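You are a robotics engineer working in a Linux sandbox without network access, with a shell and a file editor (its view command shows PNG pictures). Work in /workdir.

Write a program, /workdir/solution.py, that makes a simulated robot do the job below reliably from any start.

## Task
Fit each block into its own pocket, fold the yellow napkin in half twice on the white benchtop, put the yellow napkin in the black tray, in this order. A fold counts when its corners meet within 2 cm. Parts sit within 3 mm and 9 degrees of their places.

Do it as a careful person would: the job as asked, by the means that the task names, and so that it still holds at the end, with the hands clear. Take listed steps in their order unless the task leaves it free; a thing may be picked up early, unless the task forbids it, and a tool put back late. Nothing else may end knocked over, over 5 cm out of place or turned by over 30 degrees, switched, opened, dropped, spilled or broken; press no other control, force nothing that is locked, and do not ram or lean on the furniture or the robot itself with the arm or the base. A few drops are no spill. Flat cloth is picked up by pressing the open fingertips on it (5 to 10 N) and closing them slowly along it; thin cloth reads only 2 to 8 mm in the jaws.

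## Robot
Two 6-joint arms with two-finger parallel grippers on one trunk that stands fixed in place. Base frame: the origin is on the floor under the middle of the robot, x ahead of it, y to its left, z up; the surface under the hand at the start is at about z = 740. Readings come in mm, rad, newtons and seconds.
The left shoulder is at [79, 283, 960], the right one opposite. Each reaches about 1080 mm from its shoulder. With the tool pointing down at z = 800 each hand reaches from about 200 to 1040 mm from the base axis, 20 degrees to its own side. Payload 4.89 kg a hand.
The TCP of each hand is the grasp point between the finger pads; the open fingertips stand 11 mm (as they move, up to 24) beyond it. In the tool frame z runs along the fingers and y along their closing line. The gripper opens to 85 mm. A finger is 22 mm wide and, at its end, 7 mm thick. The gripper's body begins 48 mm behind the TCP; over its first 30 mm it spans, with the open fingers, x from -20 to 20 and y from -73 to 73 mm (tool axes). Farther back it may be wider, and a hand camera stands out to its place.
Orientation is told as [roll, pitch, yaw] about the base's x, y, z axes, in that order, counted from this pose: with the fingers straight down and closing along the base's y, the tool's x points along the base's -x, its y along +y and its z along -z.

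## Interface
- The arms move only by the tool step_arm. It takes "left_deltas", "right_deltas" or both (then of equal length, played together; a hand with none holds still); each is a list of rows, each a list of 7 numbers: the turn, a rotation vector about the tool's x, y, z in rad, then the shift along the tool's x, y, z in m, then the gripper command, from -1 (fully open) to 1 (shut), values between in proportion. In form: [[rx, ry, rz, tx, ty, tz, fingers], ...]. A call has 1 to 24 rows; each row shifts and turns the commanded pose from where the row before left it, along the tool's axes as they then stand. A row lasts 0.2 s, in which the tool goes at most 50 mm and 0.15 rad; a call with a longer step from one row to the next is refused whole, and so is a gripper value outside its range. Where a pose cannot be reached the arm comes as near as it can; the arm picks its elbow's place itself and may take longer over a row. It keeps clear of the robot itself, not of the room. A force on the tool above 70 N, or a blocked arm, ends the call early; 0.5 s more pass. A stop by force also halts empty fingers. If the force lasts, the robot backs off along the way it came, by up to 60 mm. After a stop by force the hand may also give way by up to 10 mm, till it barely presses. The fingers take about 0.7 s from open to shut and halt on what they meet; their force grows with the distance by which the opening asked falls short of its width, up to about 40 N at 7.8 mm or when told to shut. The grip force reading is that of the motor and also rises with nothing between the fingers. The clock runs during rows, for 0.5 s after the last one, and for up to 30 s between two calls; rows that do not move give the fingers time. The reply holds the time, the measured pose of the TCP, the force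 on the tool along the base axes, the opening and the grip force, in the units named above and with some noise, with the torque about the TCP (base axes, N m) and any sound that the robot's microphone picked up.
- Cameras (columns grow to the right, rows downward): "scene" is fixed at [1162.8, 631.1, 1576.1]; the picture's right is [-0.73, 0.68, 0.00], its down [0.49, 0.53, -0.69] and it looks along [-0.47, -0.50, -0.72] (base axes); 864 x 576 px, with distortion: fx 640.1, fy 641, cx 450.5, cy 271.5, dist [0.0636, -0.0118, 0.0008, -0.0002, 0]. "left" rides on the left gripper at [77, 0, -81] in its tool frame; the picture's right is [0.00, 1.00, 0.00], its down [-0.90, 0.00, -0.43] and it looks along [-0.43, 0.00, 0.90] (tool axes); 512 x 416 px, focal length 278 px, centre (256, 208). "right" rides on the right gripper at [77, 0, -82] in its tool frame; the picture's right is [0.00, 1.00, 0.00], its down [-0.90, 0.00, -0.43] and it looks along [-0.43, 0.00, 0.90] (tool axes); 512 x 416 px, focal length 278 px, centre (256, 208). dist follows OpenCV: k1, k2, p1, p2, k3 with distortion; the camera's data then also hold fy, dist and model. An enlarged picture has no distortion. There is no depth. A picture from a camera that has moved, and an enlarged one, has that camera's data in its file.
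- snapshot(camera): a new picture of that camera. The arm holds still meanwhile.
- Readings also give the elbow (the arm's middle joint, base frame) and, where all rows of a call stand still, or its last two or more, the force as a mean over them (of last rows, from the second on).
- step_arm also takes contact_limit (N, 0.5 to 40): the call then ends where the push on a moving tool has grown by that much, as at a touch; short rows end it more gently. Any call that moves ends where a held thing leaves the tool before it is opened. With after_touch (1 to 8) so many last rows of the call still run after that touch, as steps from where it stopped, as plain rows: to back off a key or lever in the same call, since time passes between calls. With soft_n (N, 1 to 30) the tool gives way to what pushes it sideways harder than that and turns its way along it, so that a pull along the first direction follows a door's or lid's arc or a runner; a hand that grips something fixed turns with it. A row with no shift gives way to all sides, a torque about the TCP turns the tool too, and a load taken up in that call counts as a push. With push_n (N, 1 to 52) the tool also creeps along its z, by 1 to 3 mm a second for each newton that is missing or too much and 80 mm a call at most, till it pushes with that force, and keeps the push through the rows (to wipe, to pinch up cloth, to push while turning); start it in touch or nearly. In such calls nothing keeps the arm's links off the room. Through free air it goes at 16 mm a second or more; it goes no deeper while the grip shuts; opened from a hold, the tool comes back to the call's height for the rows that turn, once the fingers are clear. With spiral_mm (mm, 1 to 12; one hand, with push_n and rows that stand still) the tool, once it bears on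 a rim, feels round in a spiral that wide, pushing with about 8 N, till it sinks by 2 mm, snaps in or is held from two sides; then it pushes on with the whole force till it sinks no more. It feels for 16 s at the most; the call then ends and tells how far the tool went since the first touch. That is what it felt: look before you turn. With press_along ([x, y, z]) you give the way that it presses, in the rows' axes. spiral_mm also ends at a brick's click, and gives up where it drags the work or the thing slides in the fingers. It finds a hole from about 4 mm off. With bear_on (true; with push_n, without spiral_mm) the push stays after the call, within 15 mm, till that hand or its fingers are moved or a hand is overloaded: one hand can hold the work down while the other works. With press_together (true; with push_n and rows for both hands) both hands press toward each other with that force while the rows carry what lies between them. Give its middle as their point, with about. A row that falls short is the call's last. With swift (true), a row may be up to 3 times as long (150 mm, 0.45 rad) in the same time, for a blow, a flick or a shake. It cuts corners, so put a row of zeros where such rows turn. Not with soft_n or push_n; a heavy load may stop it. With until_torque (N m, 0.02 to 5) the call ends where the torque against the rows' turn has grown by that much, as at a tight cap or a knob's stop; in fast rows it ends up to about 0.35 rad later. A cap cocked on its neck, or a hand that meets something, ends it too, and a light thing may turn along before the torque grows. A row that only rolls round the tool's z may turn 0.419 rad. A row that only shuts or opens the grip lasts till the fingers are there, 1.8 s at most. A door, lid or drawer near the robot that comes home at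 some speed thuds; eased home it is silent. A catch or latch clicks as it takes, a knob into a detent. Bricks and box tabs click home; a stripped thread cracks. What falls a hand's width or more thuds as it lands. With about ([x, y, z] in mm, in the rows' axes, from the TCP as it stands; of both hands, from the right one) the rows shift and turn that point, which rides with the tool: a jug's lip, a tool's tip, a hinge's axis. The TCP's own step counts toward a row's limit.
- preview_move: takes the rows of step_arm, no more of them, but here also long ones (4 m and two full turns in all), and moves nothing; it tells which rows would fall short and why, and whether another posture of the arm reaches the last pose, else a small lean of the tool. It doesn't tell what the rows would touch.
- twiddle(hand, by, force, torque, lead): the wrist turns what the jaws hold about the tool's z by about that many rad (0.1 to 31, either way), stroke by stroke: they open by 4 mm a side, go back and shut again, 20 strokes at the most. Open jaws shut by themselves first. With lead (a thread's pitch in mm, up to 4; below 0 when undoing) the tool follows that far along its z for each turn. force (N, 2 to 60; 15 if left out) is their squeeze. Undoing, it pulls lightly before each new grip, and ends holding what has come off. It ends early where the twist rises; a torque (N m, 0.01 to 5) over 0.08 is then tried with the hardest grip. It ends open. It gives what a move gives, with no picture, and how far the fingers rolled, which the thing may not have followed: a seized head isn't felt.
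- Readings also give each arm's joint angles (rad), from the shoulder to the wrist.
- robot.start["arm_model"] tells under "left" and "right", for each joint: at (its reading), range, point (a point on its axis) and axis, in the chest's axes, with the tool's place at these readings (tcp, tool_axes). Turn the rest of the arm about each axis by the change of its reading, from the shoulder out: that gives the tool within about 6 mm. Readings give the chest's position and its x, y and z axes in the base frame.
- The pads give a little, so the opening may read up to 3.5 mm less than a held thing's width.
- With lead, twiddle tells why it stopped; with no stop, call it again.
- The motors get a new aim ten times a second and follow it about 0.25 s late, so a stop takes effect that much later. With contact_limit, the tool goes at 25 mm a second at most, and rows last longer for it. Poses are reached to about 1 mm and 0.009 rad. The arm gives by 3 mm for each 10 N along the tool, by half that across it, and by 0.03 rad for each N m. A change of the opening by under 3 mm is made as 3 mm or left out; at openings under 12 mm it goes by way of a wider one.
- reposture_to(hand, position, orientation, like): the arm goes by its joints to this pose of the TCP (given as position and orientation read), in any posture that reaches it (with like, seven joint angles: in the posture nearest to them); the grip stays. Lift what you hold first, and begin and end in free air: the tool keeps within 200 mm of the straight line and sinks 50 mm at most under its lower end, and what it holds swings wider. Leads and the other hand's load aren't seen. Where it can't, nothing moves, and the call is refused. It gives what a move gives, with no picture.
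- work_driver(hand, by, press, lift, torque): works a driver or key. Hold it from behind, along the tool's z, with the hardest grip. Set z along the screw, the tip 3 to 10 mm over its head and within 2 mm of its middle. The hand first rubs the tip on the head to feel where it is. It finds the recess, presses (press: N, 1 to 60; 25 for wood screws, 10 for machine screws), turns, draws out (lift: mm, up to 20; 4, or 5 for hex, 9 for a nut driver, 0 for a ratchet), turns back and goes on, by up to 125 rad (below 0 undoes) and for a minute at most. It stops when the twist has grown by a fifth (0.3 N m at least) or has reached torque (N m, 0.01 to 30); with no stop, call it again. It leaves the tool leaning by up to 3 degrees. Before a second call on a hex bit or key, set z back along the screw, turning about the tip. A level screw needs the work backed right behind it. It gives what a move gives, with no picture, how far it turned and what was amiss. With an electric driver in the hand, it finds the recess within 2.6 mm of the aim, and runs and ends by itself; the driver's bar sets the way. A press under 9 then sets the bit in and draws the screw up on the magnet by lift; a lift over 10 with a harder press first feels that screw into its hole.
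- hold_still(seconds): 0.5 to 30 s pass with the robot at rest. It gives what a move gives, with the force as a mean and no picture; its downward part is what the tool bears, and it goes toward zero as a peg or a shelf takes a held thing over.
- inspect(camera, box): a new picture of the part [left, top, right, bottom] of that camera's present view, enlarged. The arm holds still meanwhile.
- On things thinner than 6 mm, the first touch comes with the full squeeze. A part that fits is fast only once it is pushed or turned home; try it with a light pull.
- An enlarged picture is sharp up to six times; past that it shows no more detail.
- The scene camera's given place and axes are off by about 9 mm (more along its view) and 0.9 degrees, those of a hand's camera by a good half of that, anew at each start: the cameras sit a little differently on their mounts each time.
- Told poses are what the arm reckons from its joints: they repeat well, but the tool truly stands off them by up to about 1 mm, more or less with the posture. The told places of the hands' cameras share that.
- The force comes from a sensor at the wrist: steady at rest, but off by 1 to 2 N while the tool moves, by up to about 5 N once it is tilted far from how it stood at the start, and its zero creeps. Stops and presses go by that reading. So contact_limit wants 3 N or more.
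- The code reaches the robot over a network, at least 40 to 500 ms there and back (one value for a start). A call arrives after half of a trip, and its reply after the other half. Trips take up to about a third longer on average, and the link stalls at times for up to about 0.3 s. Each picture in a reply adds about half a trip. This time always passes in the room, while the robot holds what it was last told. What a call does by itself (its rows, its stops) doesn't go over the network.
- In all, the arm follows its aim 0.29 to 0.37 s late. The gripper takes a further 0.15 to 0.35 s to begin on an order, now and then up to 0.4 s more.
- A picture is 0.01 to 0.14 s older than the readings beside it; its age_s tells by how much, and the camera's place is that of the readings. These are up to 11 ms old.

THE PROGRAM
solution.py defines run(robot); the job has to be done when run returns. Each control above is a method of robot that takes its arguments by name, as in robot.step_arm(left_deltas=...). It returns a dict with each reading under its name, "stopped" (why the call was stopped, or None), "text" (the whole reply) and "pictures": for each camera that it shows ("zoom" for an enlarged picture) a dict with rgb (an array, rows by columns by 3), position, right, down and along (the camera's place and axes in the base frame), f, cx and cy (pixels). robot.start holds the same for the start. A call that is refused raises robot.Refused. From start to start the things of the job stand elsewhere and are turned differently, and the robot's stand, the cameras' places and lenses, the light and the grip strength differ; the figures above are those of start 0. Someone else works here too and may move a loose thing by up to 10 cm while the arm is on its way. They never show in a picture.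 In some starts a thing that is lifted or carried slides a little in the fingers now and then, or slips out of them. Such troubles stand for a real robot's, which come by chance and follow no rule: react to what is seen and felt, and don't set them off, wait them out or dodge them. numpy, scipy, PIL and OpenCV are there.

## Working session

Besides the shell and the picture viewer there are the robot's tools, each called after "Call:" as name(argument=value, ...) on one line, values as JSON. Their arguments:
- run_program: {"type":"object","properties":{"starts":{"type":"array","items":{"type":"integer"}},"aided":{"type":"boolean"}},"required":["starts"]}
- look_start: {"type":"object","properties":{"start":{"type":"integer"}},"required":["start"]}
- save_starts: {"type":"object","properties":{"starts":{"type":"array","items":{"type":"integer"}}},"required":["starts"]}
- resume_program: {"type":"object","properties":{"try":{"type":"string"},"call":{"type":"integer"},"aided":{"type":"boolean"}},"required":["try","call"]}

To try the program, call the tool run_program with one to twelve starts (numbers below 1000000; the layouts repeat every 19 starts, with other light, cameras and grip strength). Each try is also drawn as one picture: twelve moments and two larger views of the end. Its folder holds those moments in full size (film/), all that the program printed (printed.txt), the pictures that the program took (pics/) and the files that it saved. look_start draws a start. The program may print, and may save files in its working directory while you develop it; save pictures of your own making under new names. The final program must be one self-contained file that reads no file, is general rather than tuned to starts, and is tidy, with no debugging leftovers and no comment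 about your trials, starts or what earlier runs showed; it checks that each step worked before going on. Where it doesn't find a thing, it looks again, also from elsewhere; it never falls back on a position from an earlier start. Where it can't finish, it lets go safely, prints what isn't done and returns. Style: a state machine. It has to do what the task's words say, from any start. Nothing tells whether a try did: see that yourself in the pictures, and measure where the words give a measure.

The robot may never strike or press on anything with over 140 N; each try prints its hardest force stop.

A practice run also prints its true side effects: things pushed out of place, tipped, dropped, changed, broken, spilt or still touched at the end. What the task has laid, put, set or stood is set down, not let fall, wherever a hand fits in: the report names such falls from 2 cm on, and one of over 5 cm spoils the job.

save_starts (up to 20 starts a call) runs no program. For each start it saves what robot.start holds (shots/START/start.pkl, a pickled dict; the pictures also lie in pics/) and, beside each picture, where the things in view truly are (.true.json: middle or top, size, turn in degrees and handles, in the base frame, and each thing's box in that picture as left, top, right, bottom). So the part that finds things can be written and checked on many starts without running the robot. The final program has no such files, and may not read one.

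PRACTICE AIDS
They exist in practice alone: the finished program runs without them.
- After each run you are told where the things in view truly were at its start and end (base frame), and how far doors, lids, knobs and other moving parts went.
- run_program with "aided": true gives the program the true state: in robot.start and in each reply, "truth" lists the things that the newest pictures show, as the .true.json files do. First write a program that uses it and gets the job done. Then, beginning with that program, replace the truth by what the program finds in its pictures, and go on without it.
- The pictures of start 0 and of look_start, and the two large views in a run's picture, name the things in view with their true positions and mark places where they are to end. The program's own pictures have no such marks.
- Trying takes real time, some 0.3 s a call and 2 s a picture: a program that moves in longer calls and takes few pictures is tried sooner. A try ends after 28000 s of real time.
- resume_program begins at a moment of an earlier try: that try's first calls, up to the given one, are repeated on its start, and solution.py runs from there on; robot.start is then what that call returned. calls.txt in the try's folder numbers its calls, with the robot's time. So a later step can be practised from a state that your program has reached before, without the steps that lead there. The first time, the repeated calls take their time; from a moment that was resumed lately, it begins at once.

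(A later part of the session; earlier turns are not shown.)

```bash
cd /workdir && cat src/p5_napkin_sight.py
```

```text
# ---------------------------------------------------------------- seeing the tray and the bench

TRAY_HALF = 120.0
TRAY_HEIGHT = 30.0
TRAY_FLOOR = 4.0
TRAY_OUTLINE = quad(TRAY_HALF, TRAY_HALF, TRAY_HALF)
TRAY_POINTS = np.vstack([at_height(np.linspace(a, b, 48), z) for z in (8, 19, TRAY_HEIGHT)
                         for a, b in zip(TRAY_OUTLINE, np.roll(TRAY_OUTLINE, -1, 0))])
TRAY = namedtuple("Solid", "corners")(np.vstack([at_height(TRAY_OUTLINE, TRAY_HEIGHT),
                                                 at_height(grown(TRAY_OUTLINE, -4), 0)]))


def spot_tray(picture, colours):
    """The frame at the middle of the tray's underside, from a dark square in a lighter surround; None if
    there is none in view."""
    dark = colours.bright < 0.42 * np.percentile(colours.bright, 95)
    layer = WORKSPACE.draw(picture, np.where(dark, 1, -1), BENCH_Z + 0.7 * TRAY_HEIGHT)
    offsets = Plan((-216, -216), (217, 217), WORKSPACE.cell).places
    best = (1.4, None)
    for yaw in np.radians(np.arange(-45, 45, 3)):
        out = np.abs(offsets @ turn(yaw)[:2, :2]).max(-1) - TRAY_HALF
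        inner, outer = (out <= 0) & (out > -60), (out > 0) & (out < 28)
        score = cv2.filter2D(layer, -1, inner / inner.sum() - outer / outer.sum(), borderType=cv2.BORDER_CONSTANT)
        if score.max() > best[0]:
            best = (score.max(), Frame(at_height(WORKSPACE.places.reshape(-1, 2)[score.argmax()], BENCH_Z), turn(yaw)))
    return best[1]


def track_tray(picture, colours, last, hidden=None):
    """The tray's exact frame, from where it last stood or else from a search of the picture."""
    for guess in (last, spot_tray(picture, colours)):
        if guess is not None:
            fit = fit_block(picture, TRAY, guess, on_level(8, 0.05), (12, 8, 5, 3), hidden)
            if fit.support > 0.5 and fit.error < 1.5:
                return fit.frame
    return None


def bench_edge(picture, colours, plan=WORKSPACE, axis=0):
    """The x (axis 0) or y (axis 1) at which the white benchtop begins in a plan; None if that is not in view."""
    bright, pale = (plan.draw(picture, image).swapaxes(0, axis)
                    for image in (colours.bright / np.percentile(colours.bright, 95), colours.bench()))
    first = ((pale > 0.5) & (bright > 0.45)).argmax(0)
    before = bright[np.maximum(first - 5, 0), np.arange(len(first))]
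    rows = first[(first > 5) & (before > 0) & (before < 0.3)]
    votes = np.convolve(np.bincount(rows, minlength=8), np.ones(7), "same")
    if votes.max() < min(75, len(first) / 2):
        return None
    return float(plan.low[axis] + plan.cell * (np.median(rows[np.abs(rows - votes.argmax()) <= 4]) - 0.5))


# ---------------------------------------------------------------- seeing the napkin

NAPKIN_SIDE = 340.0
NAPKIN_HUE = 46.0
PLAID_PITCH = 34.0
PLAID_STRIPE = 10.0
OUTLINE_STEP = 2.5
FLAT_SIDE = 335.0

Hem = namedtuple("Hem", "points span cornered")
Slack = namedtuple("Slack", "amount ends way")


def yellowness(colours):
    """Saturation in the napkin's hue; shading leaves it alone."""
    off = np.abs((colours.hue - NAPKIN_HUE + 180) % 360 - 180)
    lit = np.clip(colours.bright / np.percentile(colours.bright, 95) * (1 + 2 * colours.saturation) * 8 - 2.4, 0, 1)
    return np.float32(colours.saturation * lit * np.clip((17 + 0.9 / (colours.saturation + 0.01) - off) / 5, 0, 1))


def signed_area(polygon):
    return float((left_of(polygon) * np.roll(polygon, -1, 0)).sum() / 2)


def resampled(loop, step):
    loop = np.vstack([loop, loop[:1]])
    run = np.r_[0, np.cumsum(length(np.diff(loop, axis=0)))]
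    return np.column_stack([np.interp(np.arange(0, run[-1], step), run, c) for c in loop.T])


def stretches(flags):
    """The index ranges in which a closed chain of flags is set."""
    shift = int(np.argmin(flags))
    labels, count = ndimage.label(np.roll(flags, -shift))
    return [np.flatnonzero(labels == k + 1) + shift for k in range(count)]


def see_cloth(picture, colours, plan, excluded, layers):
    """The napkin in a picture, taken to lie so many layers thick; or None."""
    level = BENCH_Z + 1 + 2 * layers
    yellow = plan.draw(picture, yellowness(colours) * ~excluded, level)
    near = cv2.dilate(yellow, disc(4 / plan.cell))
    mask = morph(yellow > np.maximum(0.05, 0.3 * near), cv2.MORPH_CLOSE, 10 / plan.cell)
    for part in blobs(morph(mask, cv2.MORPH_OPEN, 2 / plan.cell), 6000 / plan.cell ** 2):
        if np.percentile(yellow[part], 85) > 0.3:
            return Cloth(plan, yellow, plan.draw(picture, colours.red, level), ndimage.binary_fill_holes(part))
    return None


class Cloth:
    """The napkin as a picture shows it from above: its outline (anticlockwise), area and free hems.
    The plaid shows in `yellow` and the shading in `red`, which is zero where the picture shows nothing."""

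    def __init__(self, plan, yellow, red, mask):
        self.plan, self.yellow, self.red, self.mask = plan, yellow, red, mask
        contour = max(cv2.findContours(np.uint8(mask), cv2.RETR_EXTERNAL, cv2.CHAIN_APPROX_NONE)[0], key=len)
        loop = ndimage.gaussian_filter1d(plan.place(contour[:, 0]), 1.5, axis=0, mode="wrap")
        self.outline = resampled(loop if signed_area(loop) > 0 else loop[::-1], OUTLINE_STEP)
        self.area = signed_area(self.outline)
        self.middle = (self.outline.min(0) + self.outline.max(0)) / 2
        self.whole = bool(plan.read(plan.room(red > 0), self.outline).min() > 4 + plan.cell)
        self.depth = plan.room(mask)
        self.hems = self.find_hems()

    def bends(self, reach):
        """The angle by which the outline turns at each point, over so many points either way."""
        before = self.outline - np.roll(self.outline, reach, 0)
        after = np.roll(self.outline, -reach, 0) - self.outline
        return np.arctan2((left_of(before) * after).sum(1), (before * after).sum(1))

    def furrows(self):
        """The area of the dark lines that flaps and pleats draw on the cloth."""
        dark = self.red < 0.8 * cv2.morphologyEx(self.red, cv2.MORPH_CLOSE, disc(10 / self.plan.cell))
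        return (dark & (self.depth > 20)).sum() * self.plan.cell ** 2

    def hem_scores(self):
        """How well the plaid inside each point of the outline matches that of a hem, for the hems that
        end in a yellow band and for those that end in a pale one."""
        reach = int(0.5 * PLAID_PITCH / OUTLINE_STEP)
        chain = np.stack([np.roll(self.outline, -k, 0) for k in range(-reach, reach + 1)], 1)
        tangent = unit(chain[:, -1] - chain[:, 0])
        depths = np.arange(4.0, 46.0, 1.5)
        along = np.linspace(-0.5, 0.5, 12, endpoint=False) * PLAID_PITCH
        grid = (chain.mean(1)[:, None, None] + depths[:, None, None] * left_of(tangent)[:, None, None]
                + along[:, None] * tangent[:, None, None])
        profile = self.plan.read(self.yellow, grid).mean(2)
        inside = self.plan.read(self.mask, grid).mean((1, 2)) > 0.93
        swing = profile.std(1) / np.maximum(profile.mean(1), 0.05)
        profile = unit(profile - profile.mean(1, keepdims=True))
        scores = []
        for stripe_at in (PLAID_PITCH - PLAID_STRIPE / 2, PLAID_STRIPE / 2):
            each = []
            for shift in (-2.5, 0, 2.5):
                off = np.abs((depths - stripe_at - shift + PLAID_PITCH / 2) % PLAID_PITCH - PLAID_PITCH / 2)
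                template = np.clip((off - PLAID_STRIPE / 2) / 5, -0.5, 0.5)
                each.append(profile @ unit(template - template.mean()))
            scores.append(np.max(each, 0) * inside * np.clip(swing / 0.22, 0, 1))
        return scores

    def find_hems(self):
        hems = []
        count = len(self.outline)
        for score in self.hem_scores():
            good = (ndimage.median_filter(score, 5, mode="wrap") > 0.75) & (np.abs(self.bends(7)) < 0.6)
            for run in stretches(good):
                if len(run) * OUTLINE_STEP >= 25:
                    (first, starts), (last, ends) = self.hem_end(run[::-1]), self.hem_end(run)
                    points = self.outline[np.arange(first, last + 1) % count]
                    hems.append(Hem(points, OUTLINE_STEP * (len(points) - 1), (starts, ends)))
        return sorted(hems, key=lambda hem: -hem.span)

    def hem_end(self, run):
        """Follows a hem on for as long as it keeps straight; tells where it ends, and whether in a corner."""
        count, way = len(self.outline), int(np.sign(run[-1] - run[0]))
        last = self.outline[run[-min(len(run), 16):] % count]
        tangent = unit(last[-1] - last[0])
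        inward = way * left_of(tangent)
        end = run[-1]
        while abs(end - run[-1]) < 14 and abs((self.outline[(end + way) % count] - last.mean(0)) @ inward) < 3.5:
            end += way
        onward = unit(self.outline[(end + 14 * way) % count] - self.outline[(end + 2 * way) % count])
        return end, bool(onward @ inward > 0.93)

    def rectangle(self):
        """The corners (anticlockwise) of the four-sided figure that runs along most of the outline."""
        corners = cv2.boxPoints(cv2.minAreaRect(np.float32(self.outline))).astype(float)
        corners = corners if signed_area(corners) > 0 else corners[::-1]
        for tolerance in (25, 10, 5):
            lines = []
            for a, b in zip(corners, np.roll(corners, -1, 0)):
                along, off = (self.outline - a) @ unit(b - a), (self.outline - a) @ left_of(unit(b - a))
                near = (np.abs(off) < tolerance) & (along > 10) & (along < length(b - a) - 10)
                if near.sum() < 10:
                    return corners
                vx, vy, x, y = cv2.fitLine(np.float32(self.outline[near]), cv2.DIST_HUBER, 0, 0.01, 0.01).ravel()
                lines.append(np.cross((x, y, 1), (x + vx, y + vy, 1)))
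            meets = np.cross(np.roll(lines, 1, 0), lines)
            corners = meets[:, :2] / meets[:, 2:]
        return corners

    def misfit(self, corners):
        """How far the outline strays from a figure at the worst, and how far it keeps from its corners."""
        return max(np.abs(outside_by(corners, self.outline)).max(),
                   length(self.outline[:, None] - corners).min(0).max() / 1.4)

    def rim(self, point, way):
        """The last place on the cloth along a line through a point; the point itself if the line misses the cloth."""
        line = point + np.arange(-1.5 * NAPKIN_SIDE, 1.5 * NAPKIN_SIDE, 0.5)[:, None] * way
        on_cloth = line[self.plan.read(self.mask, line) > 0.5]
        return on_cloth[-1] if len(on_cloth) else point

    def end(self, point, way):
        """The middle of the edge at which a folded napkin ends along a way from a point."""
        for _ in range(2):
            across, inside = left_of(way), self.rim(point, way) - 30 * way
            point = (self.rim(inside, across) + self.rim(inside, -across)) / 2
            rims = np.array([self.rim(point + offset * across, way) for offset in (-64, -48, -32, 32, 48, 64)])
            way = left_of(unit(rims[:3].mean(0) - rims[3:].mean(0)))
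        return rims.mean(0)

    def plaid_drift(self, places, way):
        """How far along a way the stripes that cross it drift from the first of some places to the last."""
        run = np.linspace(-1.5, 1.5, 41) * PLAID_PITCH
        band = np.linspace(-0.5, 0.5, 12, endpoint=False)[:, None] * PLAID_PITCH * left_of(way)
        profiles = self.plan.read(self.yellow, places[:, None, None] + run[:, None, None] * way + band).mean(2)
        window = np.hanning(len(run))
        profiles = profiles - (profiles @ window)[:, None] / window.sum()
        phase = np.unwrap(np.angle(profiles @ (window * np.exp(2j * np.pi * run / PLAID_PITCH))))
        return (phase[-1] - phase[0]) * PLAID_PITCH / (2 * np.pi)

    def thread(self, point, way):
        """Places on a line from rim to rim, and the length of cloth up to each from the middle of a pale stripe."""
        start = self.rim(point, -way)
        run = np.arange(0, max(length(self.rim(point, way) - start), 2.0))
        places = start + run[:, None] * way
        band = np.linspace(-0.5, 0.5, 12, endpoint=False)[:, None] * PLAID_PITCH * left_of(way)
        profile = self.plan.read(self.yellow, places[:, None] + band).mean(1)
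        wave = (ndimage.uniform_filter1d(profile, int(PLAID_PITCH)) - profile) * np.exp(-2j * np.pi * run / PLAID_PITCH)
        phase = np.unwrap(np.angle(ndimage.gaussian_filter1d(wave, 16, mode="constant")))
        trusted = np.clip(run, min(45, run[-1] / 2), max(run[-1] - 45, run[-1] / 2))
        return places, run + PLAID_PITCH * np.interp(trusted, run, phase) / (2 * np.pi)


class Weave:
    """Parallel lines across the napkin, with the length of cloth from the hem at their
    start to each of their places, as the plaid tells it. Of two opposite hems one is pale. `lacks` is
    the cloth that is missing at each line's start and end."""

    def __init__(self, cloth, points, way):
        self.places, counts = zip(*(cloth.thread(point, way) for point in points))
        readings = []
        for pale in (True, False):
            lengths = [count + (0.5 if pale else -0.5) * PLAID_STRIPE for count in counts]
            lengths = [own - PLAID_PITCH * np.floor((own[0] + 8) / PLAID_PITCH) for own in lengths]
            lacks = np.array([(own[0], NAPKIN_SIDE - own[-1]) for own in lengths])
            readings.append((np.abs(lacks[:, 0] - 1).sum(), lengths, lacks))
        _, self.lengths, self.lacks = min(readings, key=lambda reading: reading[0])

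    def place(self, line, cloth_length):
        return self.places[line][np.abs(self.lengths[line] - cloth_length).argmin()]


class Sheet:
    """The napkin as a four-sided figure; side k runs anticlockwise from corner k."""

    def __init__(self, cloth):
        self.cloth = cloth
        self.corners = cloth.rectangle()
        self.sides = np.roll(self.corners, -1, 0) - self.corners
        self.middle = self.corners.mean(0)
        self.misfit = cloth.misfit(self.corners)

    def way(self, side):
        return unit(self.sides[side % 4] - self.sides[(side + 2) % 4])

    def outward(self, side):
        return -left_of(self.way(side))

    def side_facing(self, direction):
        return max(range(4), key=lambda side: self.outward(side) @ direction)

    def end(self, direction):
        """The frame at the middle of the edge that faces most nearly in a direction, with its x pointing outward."""
        way = self.outward(self.side_facing(direction))
        near, far = (self.cloth.end(self.middle, sign * way) for sign in (-1, 1))
        return Frame(at_height(far, BENCH_Z), turn(heading(far - near)))

    def mismatch(self, hems):
        """By how much the corners of a halved napkin miss each other. The hidden half mirrors the one on top,
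        so that is twice as much as the plaid slants against the crease; `hems` is the side opposite to it."""
        along = -unit(self.sides[(hems + 2) % 4])
        across = left_of(along)
        band = self.middle + np.linspace(62, -62, 4)[:, None] * across
        slid = np.mean([self.cloth.plaid_drift(band + run * along, along) for run in (-112, 112)])
        turned = self.cloth.plaid_drift(self.middle + 25 * across + np.linspace(-145, 145, 6)[:, None] * along, across)
        return 2 * np.hypot(slid * NAPKIN_SIDE / 2 / 124, turned * NAPKIN_SIDE / 290)

    def measures(self, along, across, tolerance, side=0, skew=0.12):
        """Whether the figure is a rectangle of this size."""
        sides = np.roll(self.sides, -side, 0)
        square = np.abs((unit(sides) * np.roll(unit(sides), 1, 0)).sum(1)).max() < skew
        return square and (np.abs(length(sides).reshape(2, 2) - (along, across)) < tolerance).all()

    def tips(self):
        """The corners, each with the way that leads out of it."""
        return [(corner, unit(corner - self.middle)) for corner in self.corners]

    def pale_hems(self):
        """Which sides of the open napkin end in a pale stripe; of two opposite hems one does."""
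        runs = np.linspace(0.1, 0.9, 60)[:, None]
        bands = [corner + runs * side + 6 * left_of(unit(side)) for corner, side in zip(self.corners, self.sides)]
        shades = self.cloth.plan.read(self.cloth.yellow, np.array(bands)).mean(1)
        return shades < np.roll(shades, 2)

    def dog_ears(self):
        """The tips that the cloth does not fill. The one between the two pale hems always looks a little blunt."""
        pale = self.pale_hems()
        misses = length(self.cloth.outline[:, None] - self.corners).min(0)
        return [tip for k, tip in enumerate(self.tips()) if misses[k] > (15 if pale[k] and pale[k - 1] else 8.5)]

    def setbacks(self, side, pale):
        """How far the top layer's hems stand back from the rim at the corner where a side starts. The plaid tells
        that, given whether its hems at that side and at the one before are pale."""
        corner, inward = self.corners[side], unit([-self.sides[side - 1], self.sides[side]])
        counts = [self.cloth.thread(corner + 30 * inward.sum(0), way)[1][0] for way in inward]
        return (6 - (counts + (np.array(pale) - 0.5) * PLAID_STRIPE)) % PLAID_PITCH - 6

    def nearly_flat(self):
        """Whether no more than pleats or flaps at its edges keep the napkin from lying open."""
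        return (self.cloth.area > 0.66 * NAPKIN_SIDE ** 2 and self.misfit < 28 and self.measures(292, 292, 58, skew=0.2)
                and any(hem.span > 200 and any(hem.cornered) for hem in self.cloth.hems))

    def weave(self, side, lines):
        """Lines that run along a side, from near it to near the opposite one."""
        first, last = (self.corners[k % 4] + self.sides[k % 4] / 2 for k in (side, side + 2))
        inset = 24 * unit(last - first)
        return Weave(self.cloth, np.linspace(first + inset, last - inset, lines), self.way(side))

    def open_from(self, side):
        """The weave along a side if the napkin lies smooth from the hem at that side's start to beyond
        its middle, and no more than a pleat's worth is missing at the far end; else None."""
        if not self.measures(NAPKIN_SIDE - 40, NAPKIN_SIDE - 6, (50, 22), side):
            return None
        along, across = self.weave(side, 5), self.weave(side - 1, 7).lacks[:5]
        smooth = np.abs(along.lacks[:, 0]).max() < 12 and np.abs(np.median(along.lacks[:, 0])) < 6
        return along if smooth and np.abs(across).max() < 12 and along.lacks[:, 1].max() < 95 else None

    def slacks(self):
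        """By how much each edge, and each diagonal, is shorter than on a flat napkin, with places at its ends."""
        edges, diagonals = [], []
        for corner, side in zip(self.corners, self.sides):
            way = unit(side)
            a, b = (self.cloth.rim(corner + side / 2 + 20 * left_of(way), end * way) for end in (-1, 1))
            edges.append(Slack(FLAT_SIDE - length(b - a), np.array([a + 14 * way, b - 14 * way]), way))
        lines = self.corners[2:] - self.corners[:2]
        for corner, line, other in zip(self.corners, lines, lines[::-1]):
            inset = 35 * unit(line)
            ends = np.array([corner + inset, corner + line - inset])
            diagonals.append(Slack((length(other) - length(line)) / np.sqrt(2), ends, unit(line)))
        return edges, diagonals

    def fold_ends(self, weave):
        """Places just inside the two ends of the line across a weave that has half of the cloth before it."""
        ends = [weave.place(line, NAPKIN_SIDE / 2) for line in (0, -1)]
        out = unit(ends[0] - ends[1])
        return [self.cloth.rim(end, way) - 17 * way for end, way in zip(ends, (out, -out))]
```

```bash
cd /workdir && cat src/p1_core.py
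```

```text
"""Fit nine blocks into their pockets, fold the napkin twice and lay it in the tray.

Lengths are in mm, angles in rad, and places in the robot's base frame.
"""
from collections import namedtuple
from enum import Enum, auto
from functools import partial
from itertools import product

import cv2
import numpy as np
from scipy import ndimage
from scipy.optimize import least_squares
from scipy.spatial.transform import Rotation

# ---------------------------------------------------------------- geometry

UP = np.array([0.0, 0.0, 1.0])
FINGERS_DOWN = np.diag([-1.0, 1.0, -1.0])
BENCH_Z = 740.0


class Trouble(Exception):
    """A step did not work out; the text says what was seen or felt."""


def wrap(angle):
    return (angle + np.pi) % (2 * np.pi) - np.pi


def length(v):
    return np.linalg.norm(v, axis=-1)


def unit(v):
    v = np.asarray(v, float)
    return v / np.maximum(length(v), 1e-9)[..., None]


def heading(v):
    return float(np.arctan2(v[1], v[0]))


def towards(angle):
    return np.array([np.cos(angle), np.sin(angle)])


def left_of(v):
    return np.stack([-v[..., 1], v[..., 0]], -1)


def at_height(xy, z):
    xy = np.asarray(xy, float)[..., :2]
    return np.concatenate([xy, np.full(xy.shape[:-1] + (1,), float(z))], -1)


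def turn(yaw=0.0, pitch=0.0, roll=0.0):
    cy, sy, cp, sp, cr, sr = (f(a) for a in (yaw, pitch, roll) for f in (np.cos, np.sin))
    return np.array([[cy * cp, cy * sp * sr - sy * cr, cy * sp * cr + sy * sr],
                     [sy * cp, sy * sp * sr + cy * cr, sy * sp * cr - cy * sr],
                     [-sp, cp * sr, cp * cr]])


def spin(rotvec):
    return cv2.Rodrigues(np.asarray(rotvec, float))[0]


def rotvec_of(axes):
    return Rotation.from_matrix(axes).as_rotvec()


class Frame:
    """A rigid placement: origin p and axes R (as columns)."""

    def __init__(self, p, R=None):
        self.p = np.array(p, float)
        self.R = np.eye(3) if R is None else np.array(R, float)

    def __matmul__(self, other):
        return Frame(self.p + self.R @ other.p, self.R @ other.R)

    def inverse(self):
        return Frame(-self.R.T @ self.p, self.R.T)

    def carry(self, points):
        return np.asarray(points, float) @ self.R.T + self.p

    def local(self, points):
        return (np.asarray(points, float) - self.p) @ self.R

    def shifted(self, by):
        return Frame(self.p + by, self.R)

    def raised(self, by):
        return self.shifted(by * UP)

    def backed(self, by):
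        return self.shifted(-by * self.R[:, 2])

    @property
    def yaw(self):
        return heading(self.R[:, 0])

    @property
    def lean(self):
        return float(np.arccos(np.clip(abs(self.R[2, 2]), 0, 1)))


def tool_pose(p, yaw=0.0, pitch=0.0, roll=0.0):
    return Frame(p, turn(yaw, pitch, roll) @ FINGERS_DOWN)


def tool_angles(pose):
    m = pose.R @ FINGERS_DOWN
    return np.array([np.arctan2(m[1, 0], m[0, 0]), -np.arcsin(np.clip(m[2, 0], -1, 1)),
                     np.arctan2(m[2, 1], m[2, 2])])


def straight_down(pose):
    """The way down, in a tool's axes."""
    return [float(v) for v in -pose.R[2]]


def outside_by(polygon, points):
    """Signed distance of points from a convex, anticlockwise polygon (a lower bound outside)."""
    normals = -left_of(unit(np.roll(polygon, -1, 0) - polygon))
    return (points @ normals.T - (polygon * normals).sum(1)).max(-1)


def hull_of(points):
    return cv2.convexHull(np.float32(points))[:, 0].astype(float)


# ---------------------------------------------------------------- cameras

class Picture:
    """An image with its camera; `fix` corrects the told camera place, in the camera's own axes."""

    def __init__(self, data, fix=None):
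        self.rgb = np.asarray(data["rgb"])
        axes = np.column_stack([data["right"], data["down"], data["along"]])
        u, _, vt = np.linalg.svd(axes)
        self.told = Frame(data["position"], u @ vt)
        self.camera = self.told if fix is None else self.told @ fix
        self.f = np.array([data["f"], data.get("fy", data["f"])], float)
        self.centre = np.array([data["cx"], data["cy"]], float) - 0.5
        self.size = np.array(self.rgb.shape[1::-1])
        if np.any(data.get("dist", 0)):
            matrix = np.array([[self.f[0], 0, self.centre[0]], [0, self.f[1], self.centre[1]], [0, 0, 1]])
            self.rgb = cv2.undistort(self.rgb, matrix, np.asarray(data["dist"], float))
        self.hand = np.zeros(self.rgb.shape[:2], bool)
        self.tool = None

    def pixels(self, points, camera=None):
        q = (camera or self.camera).local(points)
        return self.centre + self.f * q[..., :2] / np.maximum(q[..., 2:], 1.0)

    def rays(self, pixels):
        q = (np.asarray(pixels, float) - self.centre) / self.f
        return unit(at_height(q, 1.0) @ self.camera.R.T)

    def on_level(self, pixels, z):
        d = self.rays(pixels)
        return self.camera.p + d * (z - self.camera.p[2]) / np.minimum(d[..., 2:], -1e-3)

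    def scale_at(self, point):
        """Pixels to the mm at a point."""
        return self.f[0] / max(self.camera.local(point)[2], 1.0)

    def shows(self, pixels, margin=2):
        inside = ((pixels >= margin) & (pixels <= self.size - 1 - margin)).all(-1)
        ij = np.clip(np.round(pixels), 0, self.size - 1).astype(int)
        return inside & ~self.hand[ij[..., 1], ij[..., 0]]

    def outline_mask(self, points):
        mask = np.zeros(self.rgb.shape[:2], np.uint8)
        hull = hull_of(np.clip(self.pixels(points), -4000, 4000))
        cv2.fillConvexPoly(mask, np.int32(np.round(hull * 8)), 1, shift=3)
        return mask > 0


def sample(image, pixels):
    """Bilinear samples of an image at an array of (column, row) places."""
    pixels = np.float32(pixels)
    flat = pixels.reshape(-1, 2)
    grid = np.resize(flat, (len(flat) // 1000 + 1, 1000, 2))
    values = cv2.remap(image, grid, None, cv2.INTER_LINEAR, borderMode=cv2.BORDER_REPLICATE)
    return values.reshape((-1,) + image.shape[2:])[:len(flat)].reshape(pixels.shape[:-1] + image.shape[2:])


# ---------------------------------------------------------------- the robot

FULL_OPENING = 85.0
ROW_TURN = 0.14
ROW_SHIFT = 46.0
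TRAVEL_Z = BENCH_Z + 125
HAND_BALLS = np.array([(0, y, z, r) for y, z, r in ((22, 8, 16), (34, -25, 22), (36, -62, 32)) for y in (-y, y)]
                      + [(0, 0, -100, 45), (0, 0, -150, 45), (0, 0, -195, 45), (80, 0, -88, 36), (-48, 0, -110, 34)])

Posture = namedtuple("Posture", "azimuth stretch twist across wrist")


def tip_reach(opening):
    """How far the fingertips stand beyond the TCP."""
    return 24.0 - 13.0 * (opening / FULL_OPENING) ** 2


def box_corners(x, y, z):
    return np.array([(a, b, c) for a in x for b in y for c in z], float)


def hand_boxes(opening):
    """Finger pads, finger links, body and camera as (x, y, z) ranges in the tool frame."""
    tip, pad = tip_reach(opening), opening / 2
    boxes = [((-38, 38), (-45, 45), (-150, -60)), ((-20, 20), (-66, 66), (-80, -42)),
             ((55, 105), (-24, 24), (-110, -62)), ((-70, -35), (-30, 30), (-140, -80))]
    for s in (-1, 1):
        boxes.append(((-11, 11), (s * pad, s * (pad + 8)), (tip - 38, tip)))
        boxes.append(((-14, 14), (s * pad, s * (pad + 28)), (-45, tip - 36)))
    return boxes


class Arm:
    """One arm: its reach, its readings and its camera's mount."""

    def __init__(self, name, start):
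        model = start["arm_model"][name]
        points = np.array(model["point"], float)
        axes = np.array(model["axis"], float)
        tcp = np.array(model["tcp"], float)
        across = unit(axes[1])

        def in_plane(v):
            return float(length(v - (v @ across) * across))

        self.name = name
        self.side = 1 if name == "left" else -1
        self.base = np.array(start["chest position"], float) + at_height(points[0], points[1][2])
        self.upper, self.fore = in_plane(points[3] - points[1]), in_plane(points[4] - points[3])
        self.span = self.upper + self.fore
        self.offset = abs(float((tcp - points[0]) @ across))
        self.wrist = abs(float((points[6] - points[5]) @ axes[5]))
        self.hand_length = abs(float((tcp - points[5]) @ axes[6]))
        self.twist_limit = float(model["range"][6][1])
        self.parking = tool_pose((380, self.side * 540, 1050))
        self.read(start)
        self.order = self.opening
        self.mount = self.pose.inverse() @ Picture(start["pictures"][name]).told
        self.fix = Frame([0, 0, 0])

    def read(self, reply):
        roll, pitch, yaw = reply[self.name + "_orientation"]
        self.pose = tool_pose(reply[self.name + "_position"], yaw, pitch, roll)
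        self.opening = float(reply[self.name + "_gripper_width"])
        self.force = np.array(reply.get(self.name + "_mean force", reply[self.name + "_force"]), float)
        self.torque = np.array(reply[self.name + "_ft_torque"], float) @ self.pose.R

    def posture(self, pose):
        """The arm plane's azimuth, the stretch from shoulder to wrist, the last joint's angle, the
        fingers' part across the arm plane and the place of the middle wrist joint."""
        z = pose.R[:, 2]
        w = pose.p - self.hand_length * z - self.base
        azimuth = heading(w) + self.side * np.arcsin(min(1.0, self.offset / max(np.hypot(w[0], w[1]), 1.0)))
        c, s = np.cos(azimuth), np.sin(azimuth)
        u = unit([-z[2] * c, -z[2] * s, z[0] * c + z[1] * s])
        w = w - self.wrist * u
        twist = -wrap(np.pi - np.arctan2(u @ pose.R[:, 1], u @ pose.R[:, 0]))
        return Posture(azimuth, np.hypot(w[0] * c + w[1] * s, w[2]), twist, z[1] * c - z[0] * s, self.base + w)

    def slack(self, pose):
        """How much farther the arm could stretch; below zero where the pose is out of reach."""
        posture = self.posture(pose)
        if abs(posture.twist) > self.twist_limit - 0.04 or abs(posture.across) > 0.9 or posture.stretch < 150:
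            return -1000.0
        return self.span - posture.stretch

    def bulk(self, pose):
        """Balls (x, y, z, radius) that enclose the hand, the wrist and the forearm."""
        posture = self.posture(pose)
        out = at_height(towards(posture.azimuth), 0)
        root = posture.wrist + self.side * self.offset * np.cross(UP, out)
        rise = np.arctan2((root - self.base)[2], (root - self.base) @ out)
        rise += np.arccos(np.clip((self.upper ** 2 + posture.stretch ** 2 - self.fore ** 2)
                                  / (2 * self.upper * posture.stretch), -1, 1))
        elbow = self.base + self.upper * (np.cos(rise) * out + np.sin(rise) * UP)
        joints = [pose.backed(self.hand_length).p, posture.wrist, root, elbow]
        links = np.vstack([np.linspace(a, b, n) for a, b, n in zip(joints, joints[1:], (3, 4, 9))])
        hand = np.c_[pose.carry(HAND_BALLS[:, :3]), HAND_BALLS[:, 3]]
        return np.vstack([hand, np.c_[links, np.repeat((56, 74), (8, 8))]])

    def ground_room(self, pose):
        """How far the wrist and the forearm keep above the things on the bench."""
        links = self.bulk(pose)[len(HAND_BALLS):]
        return float((links[:, 2] - links[:, 3]).min() - BENCH_Z - 50)

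    def leaning_out(self, pose, pivot):
        """The pose, leant about a point toward the shoulder as little as it takes to reach it."""
        axis = np.cross(at_height(towards(self.posture(pose).azimuth), 0), UP)
        for lean in np.arange(0, 1.3, 0.05):
            leant = Frame(pivot, spin(lean * axis)) @ pose.shifted(-pivot)
            if self.posture(leant).stretch < self.span - 15:
                break
        return leant

    def facing(self, target, distance, yaw=None):
        """A pose from which the camera has a good view of a target."""
        yaw = self.posture(tool_pose(target)).azimuth if yaw is None else yaw
        return self.leaning_out(tool_pose(target, yaw).backed(distance), np.asarray(target, float))

    def reaches(self, *poses, margin=6.0):
        return all(self.slack(pose) >= margin for pose in poses)

    def angles(self, pose):
        """Yaw, pitch and roll, with the yaw counted so that the wrist never winds past its stop."""
        posture, angles = self.posture(pose), tool_angles(pose)
        angles[0] = posture.azimuth + posture.twist + wrap(angles[0] - posture.azimuth - posture.twist)
        return angles

    def drawn_in(self, pose):
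        """The pose, drawn toward the shoulder as far as it takes to reach it."""
        inward = at_height(unit((self.base - pose.p)[:2]), 0)
        for _ in range(60):
            excess = self.posture(pose).stretch - self.span + 5
            if excess <= 0:
                break
            pose = pose.shifted(inward * max(excess, 1.0))
        return pose

    def between(self, a, b, fractions):
        first, last = self.angles(a), self.angles(b)
        return [self.drawn_in(tool_pose(a.p + (b.p - a.p) * t, *(first + (last - first) * t)))
                for t in fractions]

    def rows_needed(self, a, b, step):
        return max(length(b.p - a.p) / step, length(self.angles(b) - self.angles(a)) / ROW_TURN)

    def row(self, a, b):
        step = a.inverse() @ b
        fingers = np.clip(1 - 2 * self.order / FULL_OPENING, -1, 1)
        return [float(v) for v in (*rotvec_of(step.R), *(step.p / 1000), fingers)]

    def still(self):
        return self.row(self.pose, self.pose)

    def hand_mask(self, picture):
        """Where this hand's own fingers show in its camera's picture."""
        mask = np.zeros(picture.rgb.shape[:2], bool)
        for x, y, z in hand_boxes(self.opening)[4:]:
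            grown = [(min(r) - 1.5, max(r) + 1.5) for r in (x, y, z)]
            mask |= picture.outline_mask(picture.tool.carry(box_corners(*grown)))
        for x, y, z in [((-20, 20), (-75, 75), (-70, -36))]:
            mask |= picture.outline_mask(picture.tool.carry(box_corners(x, y, z)))
        return mask


class Rig:
    """The robot's controls, in terms of poses and pictures."""

    def __init__(self, robot):
        self.robot = robot
        self.left, self.right = self.arms = [Arm(name, robot.start) for name in ("left", "right")]
        self.lens = {name: Picture(data) for name, data in robot.start["pictures"].items()}
        self.reply = robot.start

    def other(self, arm):
        return self.right if arm is self.left else self.left

    def arm_gap(self, poses):
        """The room between the two arms, with one or both at the given poses."""
        a, b = (arm.bulk(poses.get(arm, arm.pose)) for arm in self.arms)
        return float((length(a[:, None, :3] - b[:, :3]) - a[:, None, 3] - b[:, 3]).min())

    def call(self, control, **arguments):
        try:
            reply = getattr(self.robot, control)(**arguments)
        except self.robot.Refused as refusal:
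            raise Trouble(f"{control} was refused: {refusal}") from None
        if "left_position" in reply:
            self.reply = reply
            for arm in self.arms:
                arm.read(reply)
        return reply

    def play(self, rows, **options):
        """Play rows for one or both hands; gives the reason of a stop, or None."""
        for first in range(0, len(next(iter(rows.values()))), 24):
            part = {arm.name + "_deltas": own[first:first + 24] for arm, own in rows.items()}
            reply = self.call("step_arm", **part, **options)
            if reply["stopped"]:
                return reply["stopped"]
        return None

    def plan_rows(self, paths, step):
        """Rows through each hand's way points; the hands pass their way points together."""
        here = {arm: arm.pose for arm in paths}
        rows = {arm: [] for arm in paths}
        steps = np.broadcast_to(step, len(next(iter(paths.values()))))
        for goals, step in zip(zip(*paths.values()), steps):
            legs = dict(zip(paths, goals))
            count = max(1, int(np.ceil(max(a.rows_needed(here[a], g, step) for a, g in legs.items()))))
            for _ in range(30):
                fractions = np.arange(1, count + 1) / count
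                poses = {a: [here[a]] + a.between(here[a], g, fractions) for a, g in legs.items()}
                new = {a: [a.row(p, q) for p, q in zip(own, own[1:])] for a, own in poses.items()}
                every = np.vstack(list(new.values()))
                if length(every[:, :3]).max() < 0.149 and length(every[:, 3:6]).max() < 0.0495:
                    break
                count += 1 + count // 5
            for arm in paths:
                rows[arm] += new[arm]
                here[arm] = poses[arm][-1]
        return rows

    def move(self, paths, step=ROW_SHIFT, rest=0, **options):
        """Move through way points at `step` mm a row; gives the reason of a stop, or None."""
        rows = self.plan_rows(paths, step)
        return self.play({arm: own + [arm.still()] * rest for arm, own in rows.items()}, **options)

    def go(self, paths, step=ROW_SHIFT, rest=0):
        """A move through free air that has to arrive."""
        stop = self.move(paths, step, rest)
        for arm, path in paths.items():
            miss = length(arm.pose.p - arm.drawn_in(path[-1]).p)
            if stop or miss > 20:
                raise Trouble(f"the {arm.name} hand ended {miss:.0f} mm short ({stop or 'out of reach'})")

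    def preview(self, paths):
        """What the robot says of a move through some way points."""
        rows = {}
        for arm, path in paths.items():
            poses = [arm.pose]
            for goal in path:
                poses += arm.between(poses[-1], goal, (1 / 3, 2 / 3, 1))
            rows[arm.name + "_deltas"] = [arm.row(a, b) for a, b in zip(poses, poses[1:])]
        return self.call("preview_move", **rows)["text"]

    def allows(self, arm, path):
        """Whether a hand can go through some way points without meeting the robot itself."""
        return arm.reaches(*path) and "fall short" not in self.preview({arm: path})

    def crossing(self, arm, goal, height=TRAVEL_Z):
        """Way points that rise to a safe height, cross over and come down on the goal."""
        return [arm.pose.raised(max(0.0, height - arm.pose.p[2])),
                goal.raised(max(0.0, height - goal.p[2])), goal]

    def park(self, arm):
        self.travel(arm, arm.parking)

    def clear_way(self, paths):
        """Whether the arms keep apart along these way points."""
        here, gap = {arm: arm.pose for arm in paths}, np.inf
        for goals in zip(*paths.values()):
            legs = {arm: arm.between(here[arm], goal, (0.25, 0.5, 0.75, 1)) for arm, goal in zip(paths, goals)}
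            gap = min(gap, *(self.arm_gap(dict(zip(legs, poses))) for poses in zip(*legs.values())))
            here = dict(zip(paths, goals))
        return gap > 200 or gap > 5 and "other arm" not in self.preview(paths)

    def travel(self, arm, goal, height=TRAVEL_Z):
        """Take one hand to a pose over everything on the bench; the other one makes way if it has to."""
        path = self.crossing(arm, goal, height)
        if not self.clear_way({arm: path}):
            other = self.other(arm)
            aside = self.crossing(other, other.pose.shifted((0, other.side * 200, 0)), BENCH_Z + 100)
            self.move({other: aside + [other.parking]})
        self.go({arm: path}, rest=1)

    def travel_both(self, goals):
        """Take both hands to their poses: together, or else each from its own side, one after the other."""
        direct = {arm: self.crossing(arm, goal) for arm, goal in goals.items()}
        beside = {arm: self.crossing(arm, goal.shifted((0, arm.side * 200, 0))) for arm, goal in goals.items()}
        in_turn = [{arm: beside[arm] + [goal if arm is first else beside[arm][-1], goal] for arm, goal in goals.items()}
                   for first in self.arms]
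        self.go(next((paths for paths in [direct] + in_turn if self.clear_way(paths)), direct))

    def set_fingers(self, openings, rest=1):
        for arm, opening in openings.items():
            arm.order = opening
        self.play({arm: [arm.still()] * (1 + rest) for arm in openings})

    def view(self, arm, points=None):
        """A picture from a hand's camera, enlarged on some points if they are given."""
        if points is None:
            data = self.call("snapshot", camera=arm.name)["pictures"][arm.name]
        else:
            box = self.box_round(self.lens[arm.name], arm.pose @ arm.mount @ arm.fix, points)
            data = self.call("inspect", camera=arm.name, box=box)["pictures"]["zoom"]
        picture = Picture(data, arm.fix)
        picture.tool = picture.told @ arm.mount.inverse()
        picture.hand = arm.hand_mask(picture)
        return picture

    def overview(self, points=None):
        """A picture from the fixed camera, enlarged on some points if they are given."""
        if points is None:
            return Picture(self.call("snapshot", camera="scene")["pictures"]["scene"])
        box = self.box_round(self.lens["scene"], self.lens["scene"].camera, points)
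        return Picture(self.call("inspect", camera="scene", box=box)["pictures"]["zoom"])

    @staticmethod
    def box_round(lens, camera, points):
        pixels = np.clip(lens.pixels(points, camera), 0, lens.size)
        low, high = pixels.min(0), pixels.max(0)
        half = lens.size * np.clip(((high - low) / lens.size).max(), 1 / 6, 1) / 2
        middle = np.clip((low + high) / 2, half, lens.size - half)
        return [int(round(v)) for v in (*(middle - half), *(middle + half))]
```

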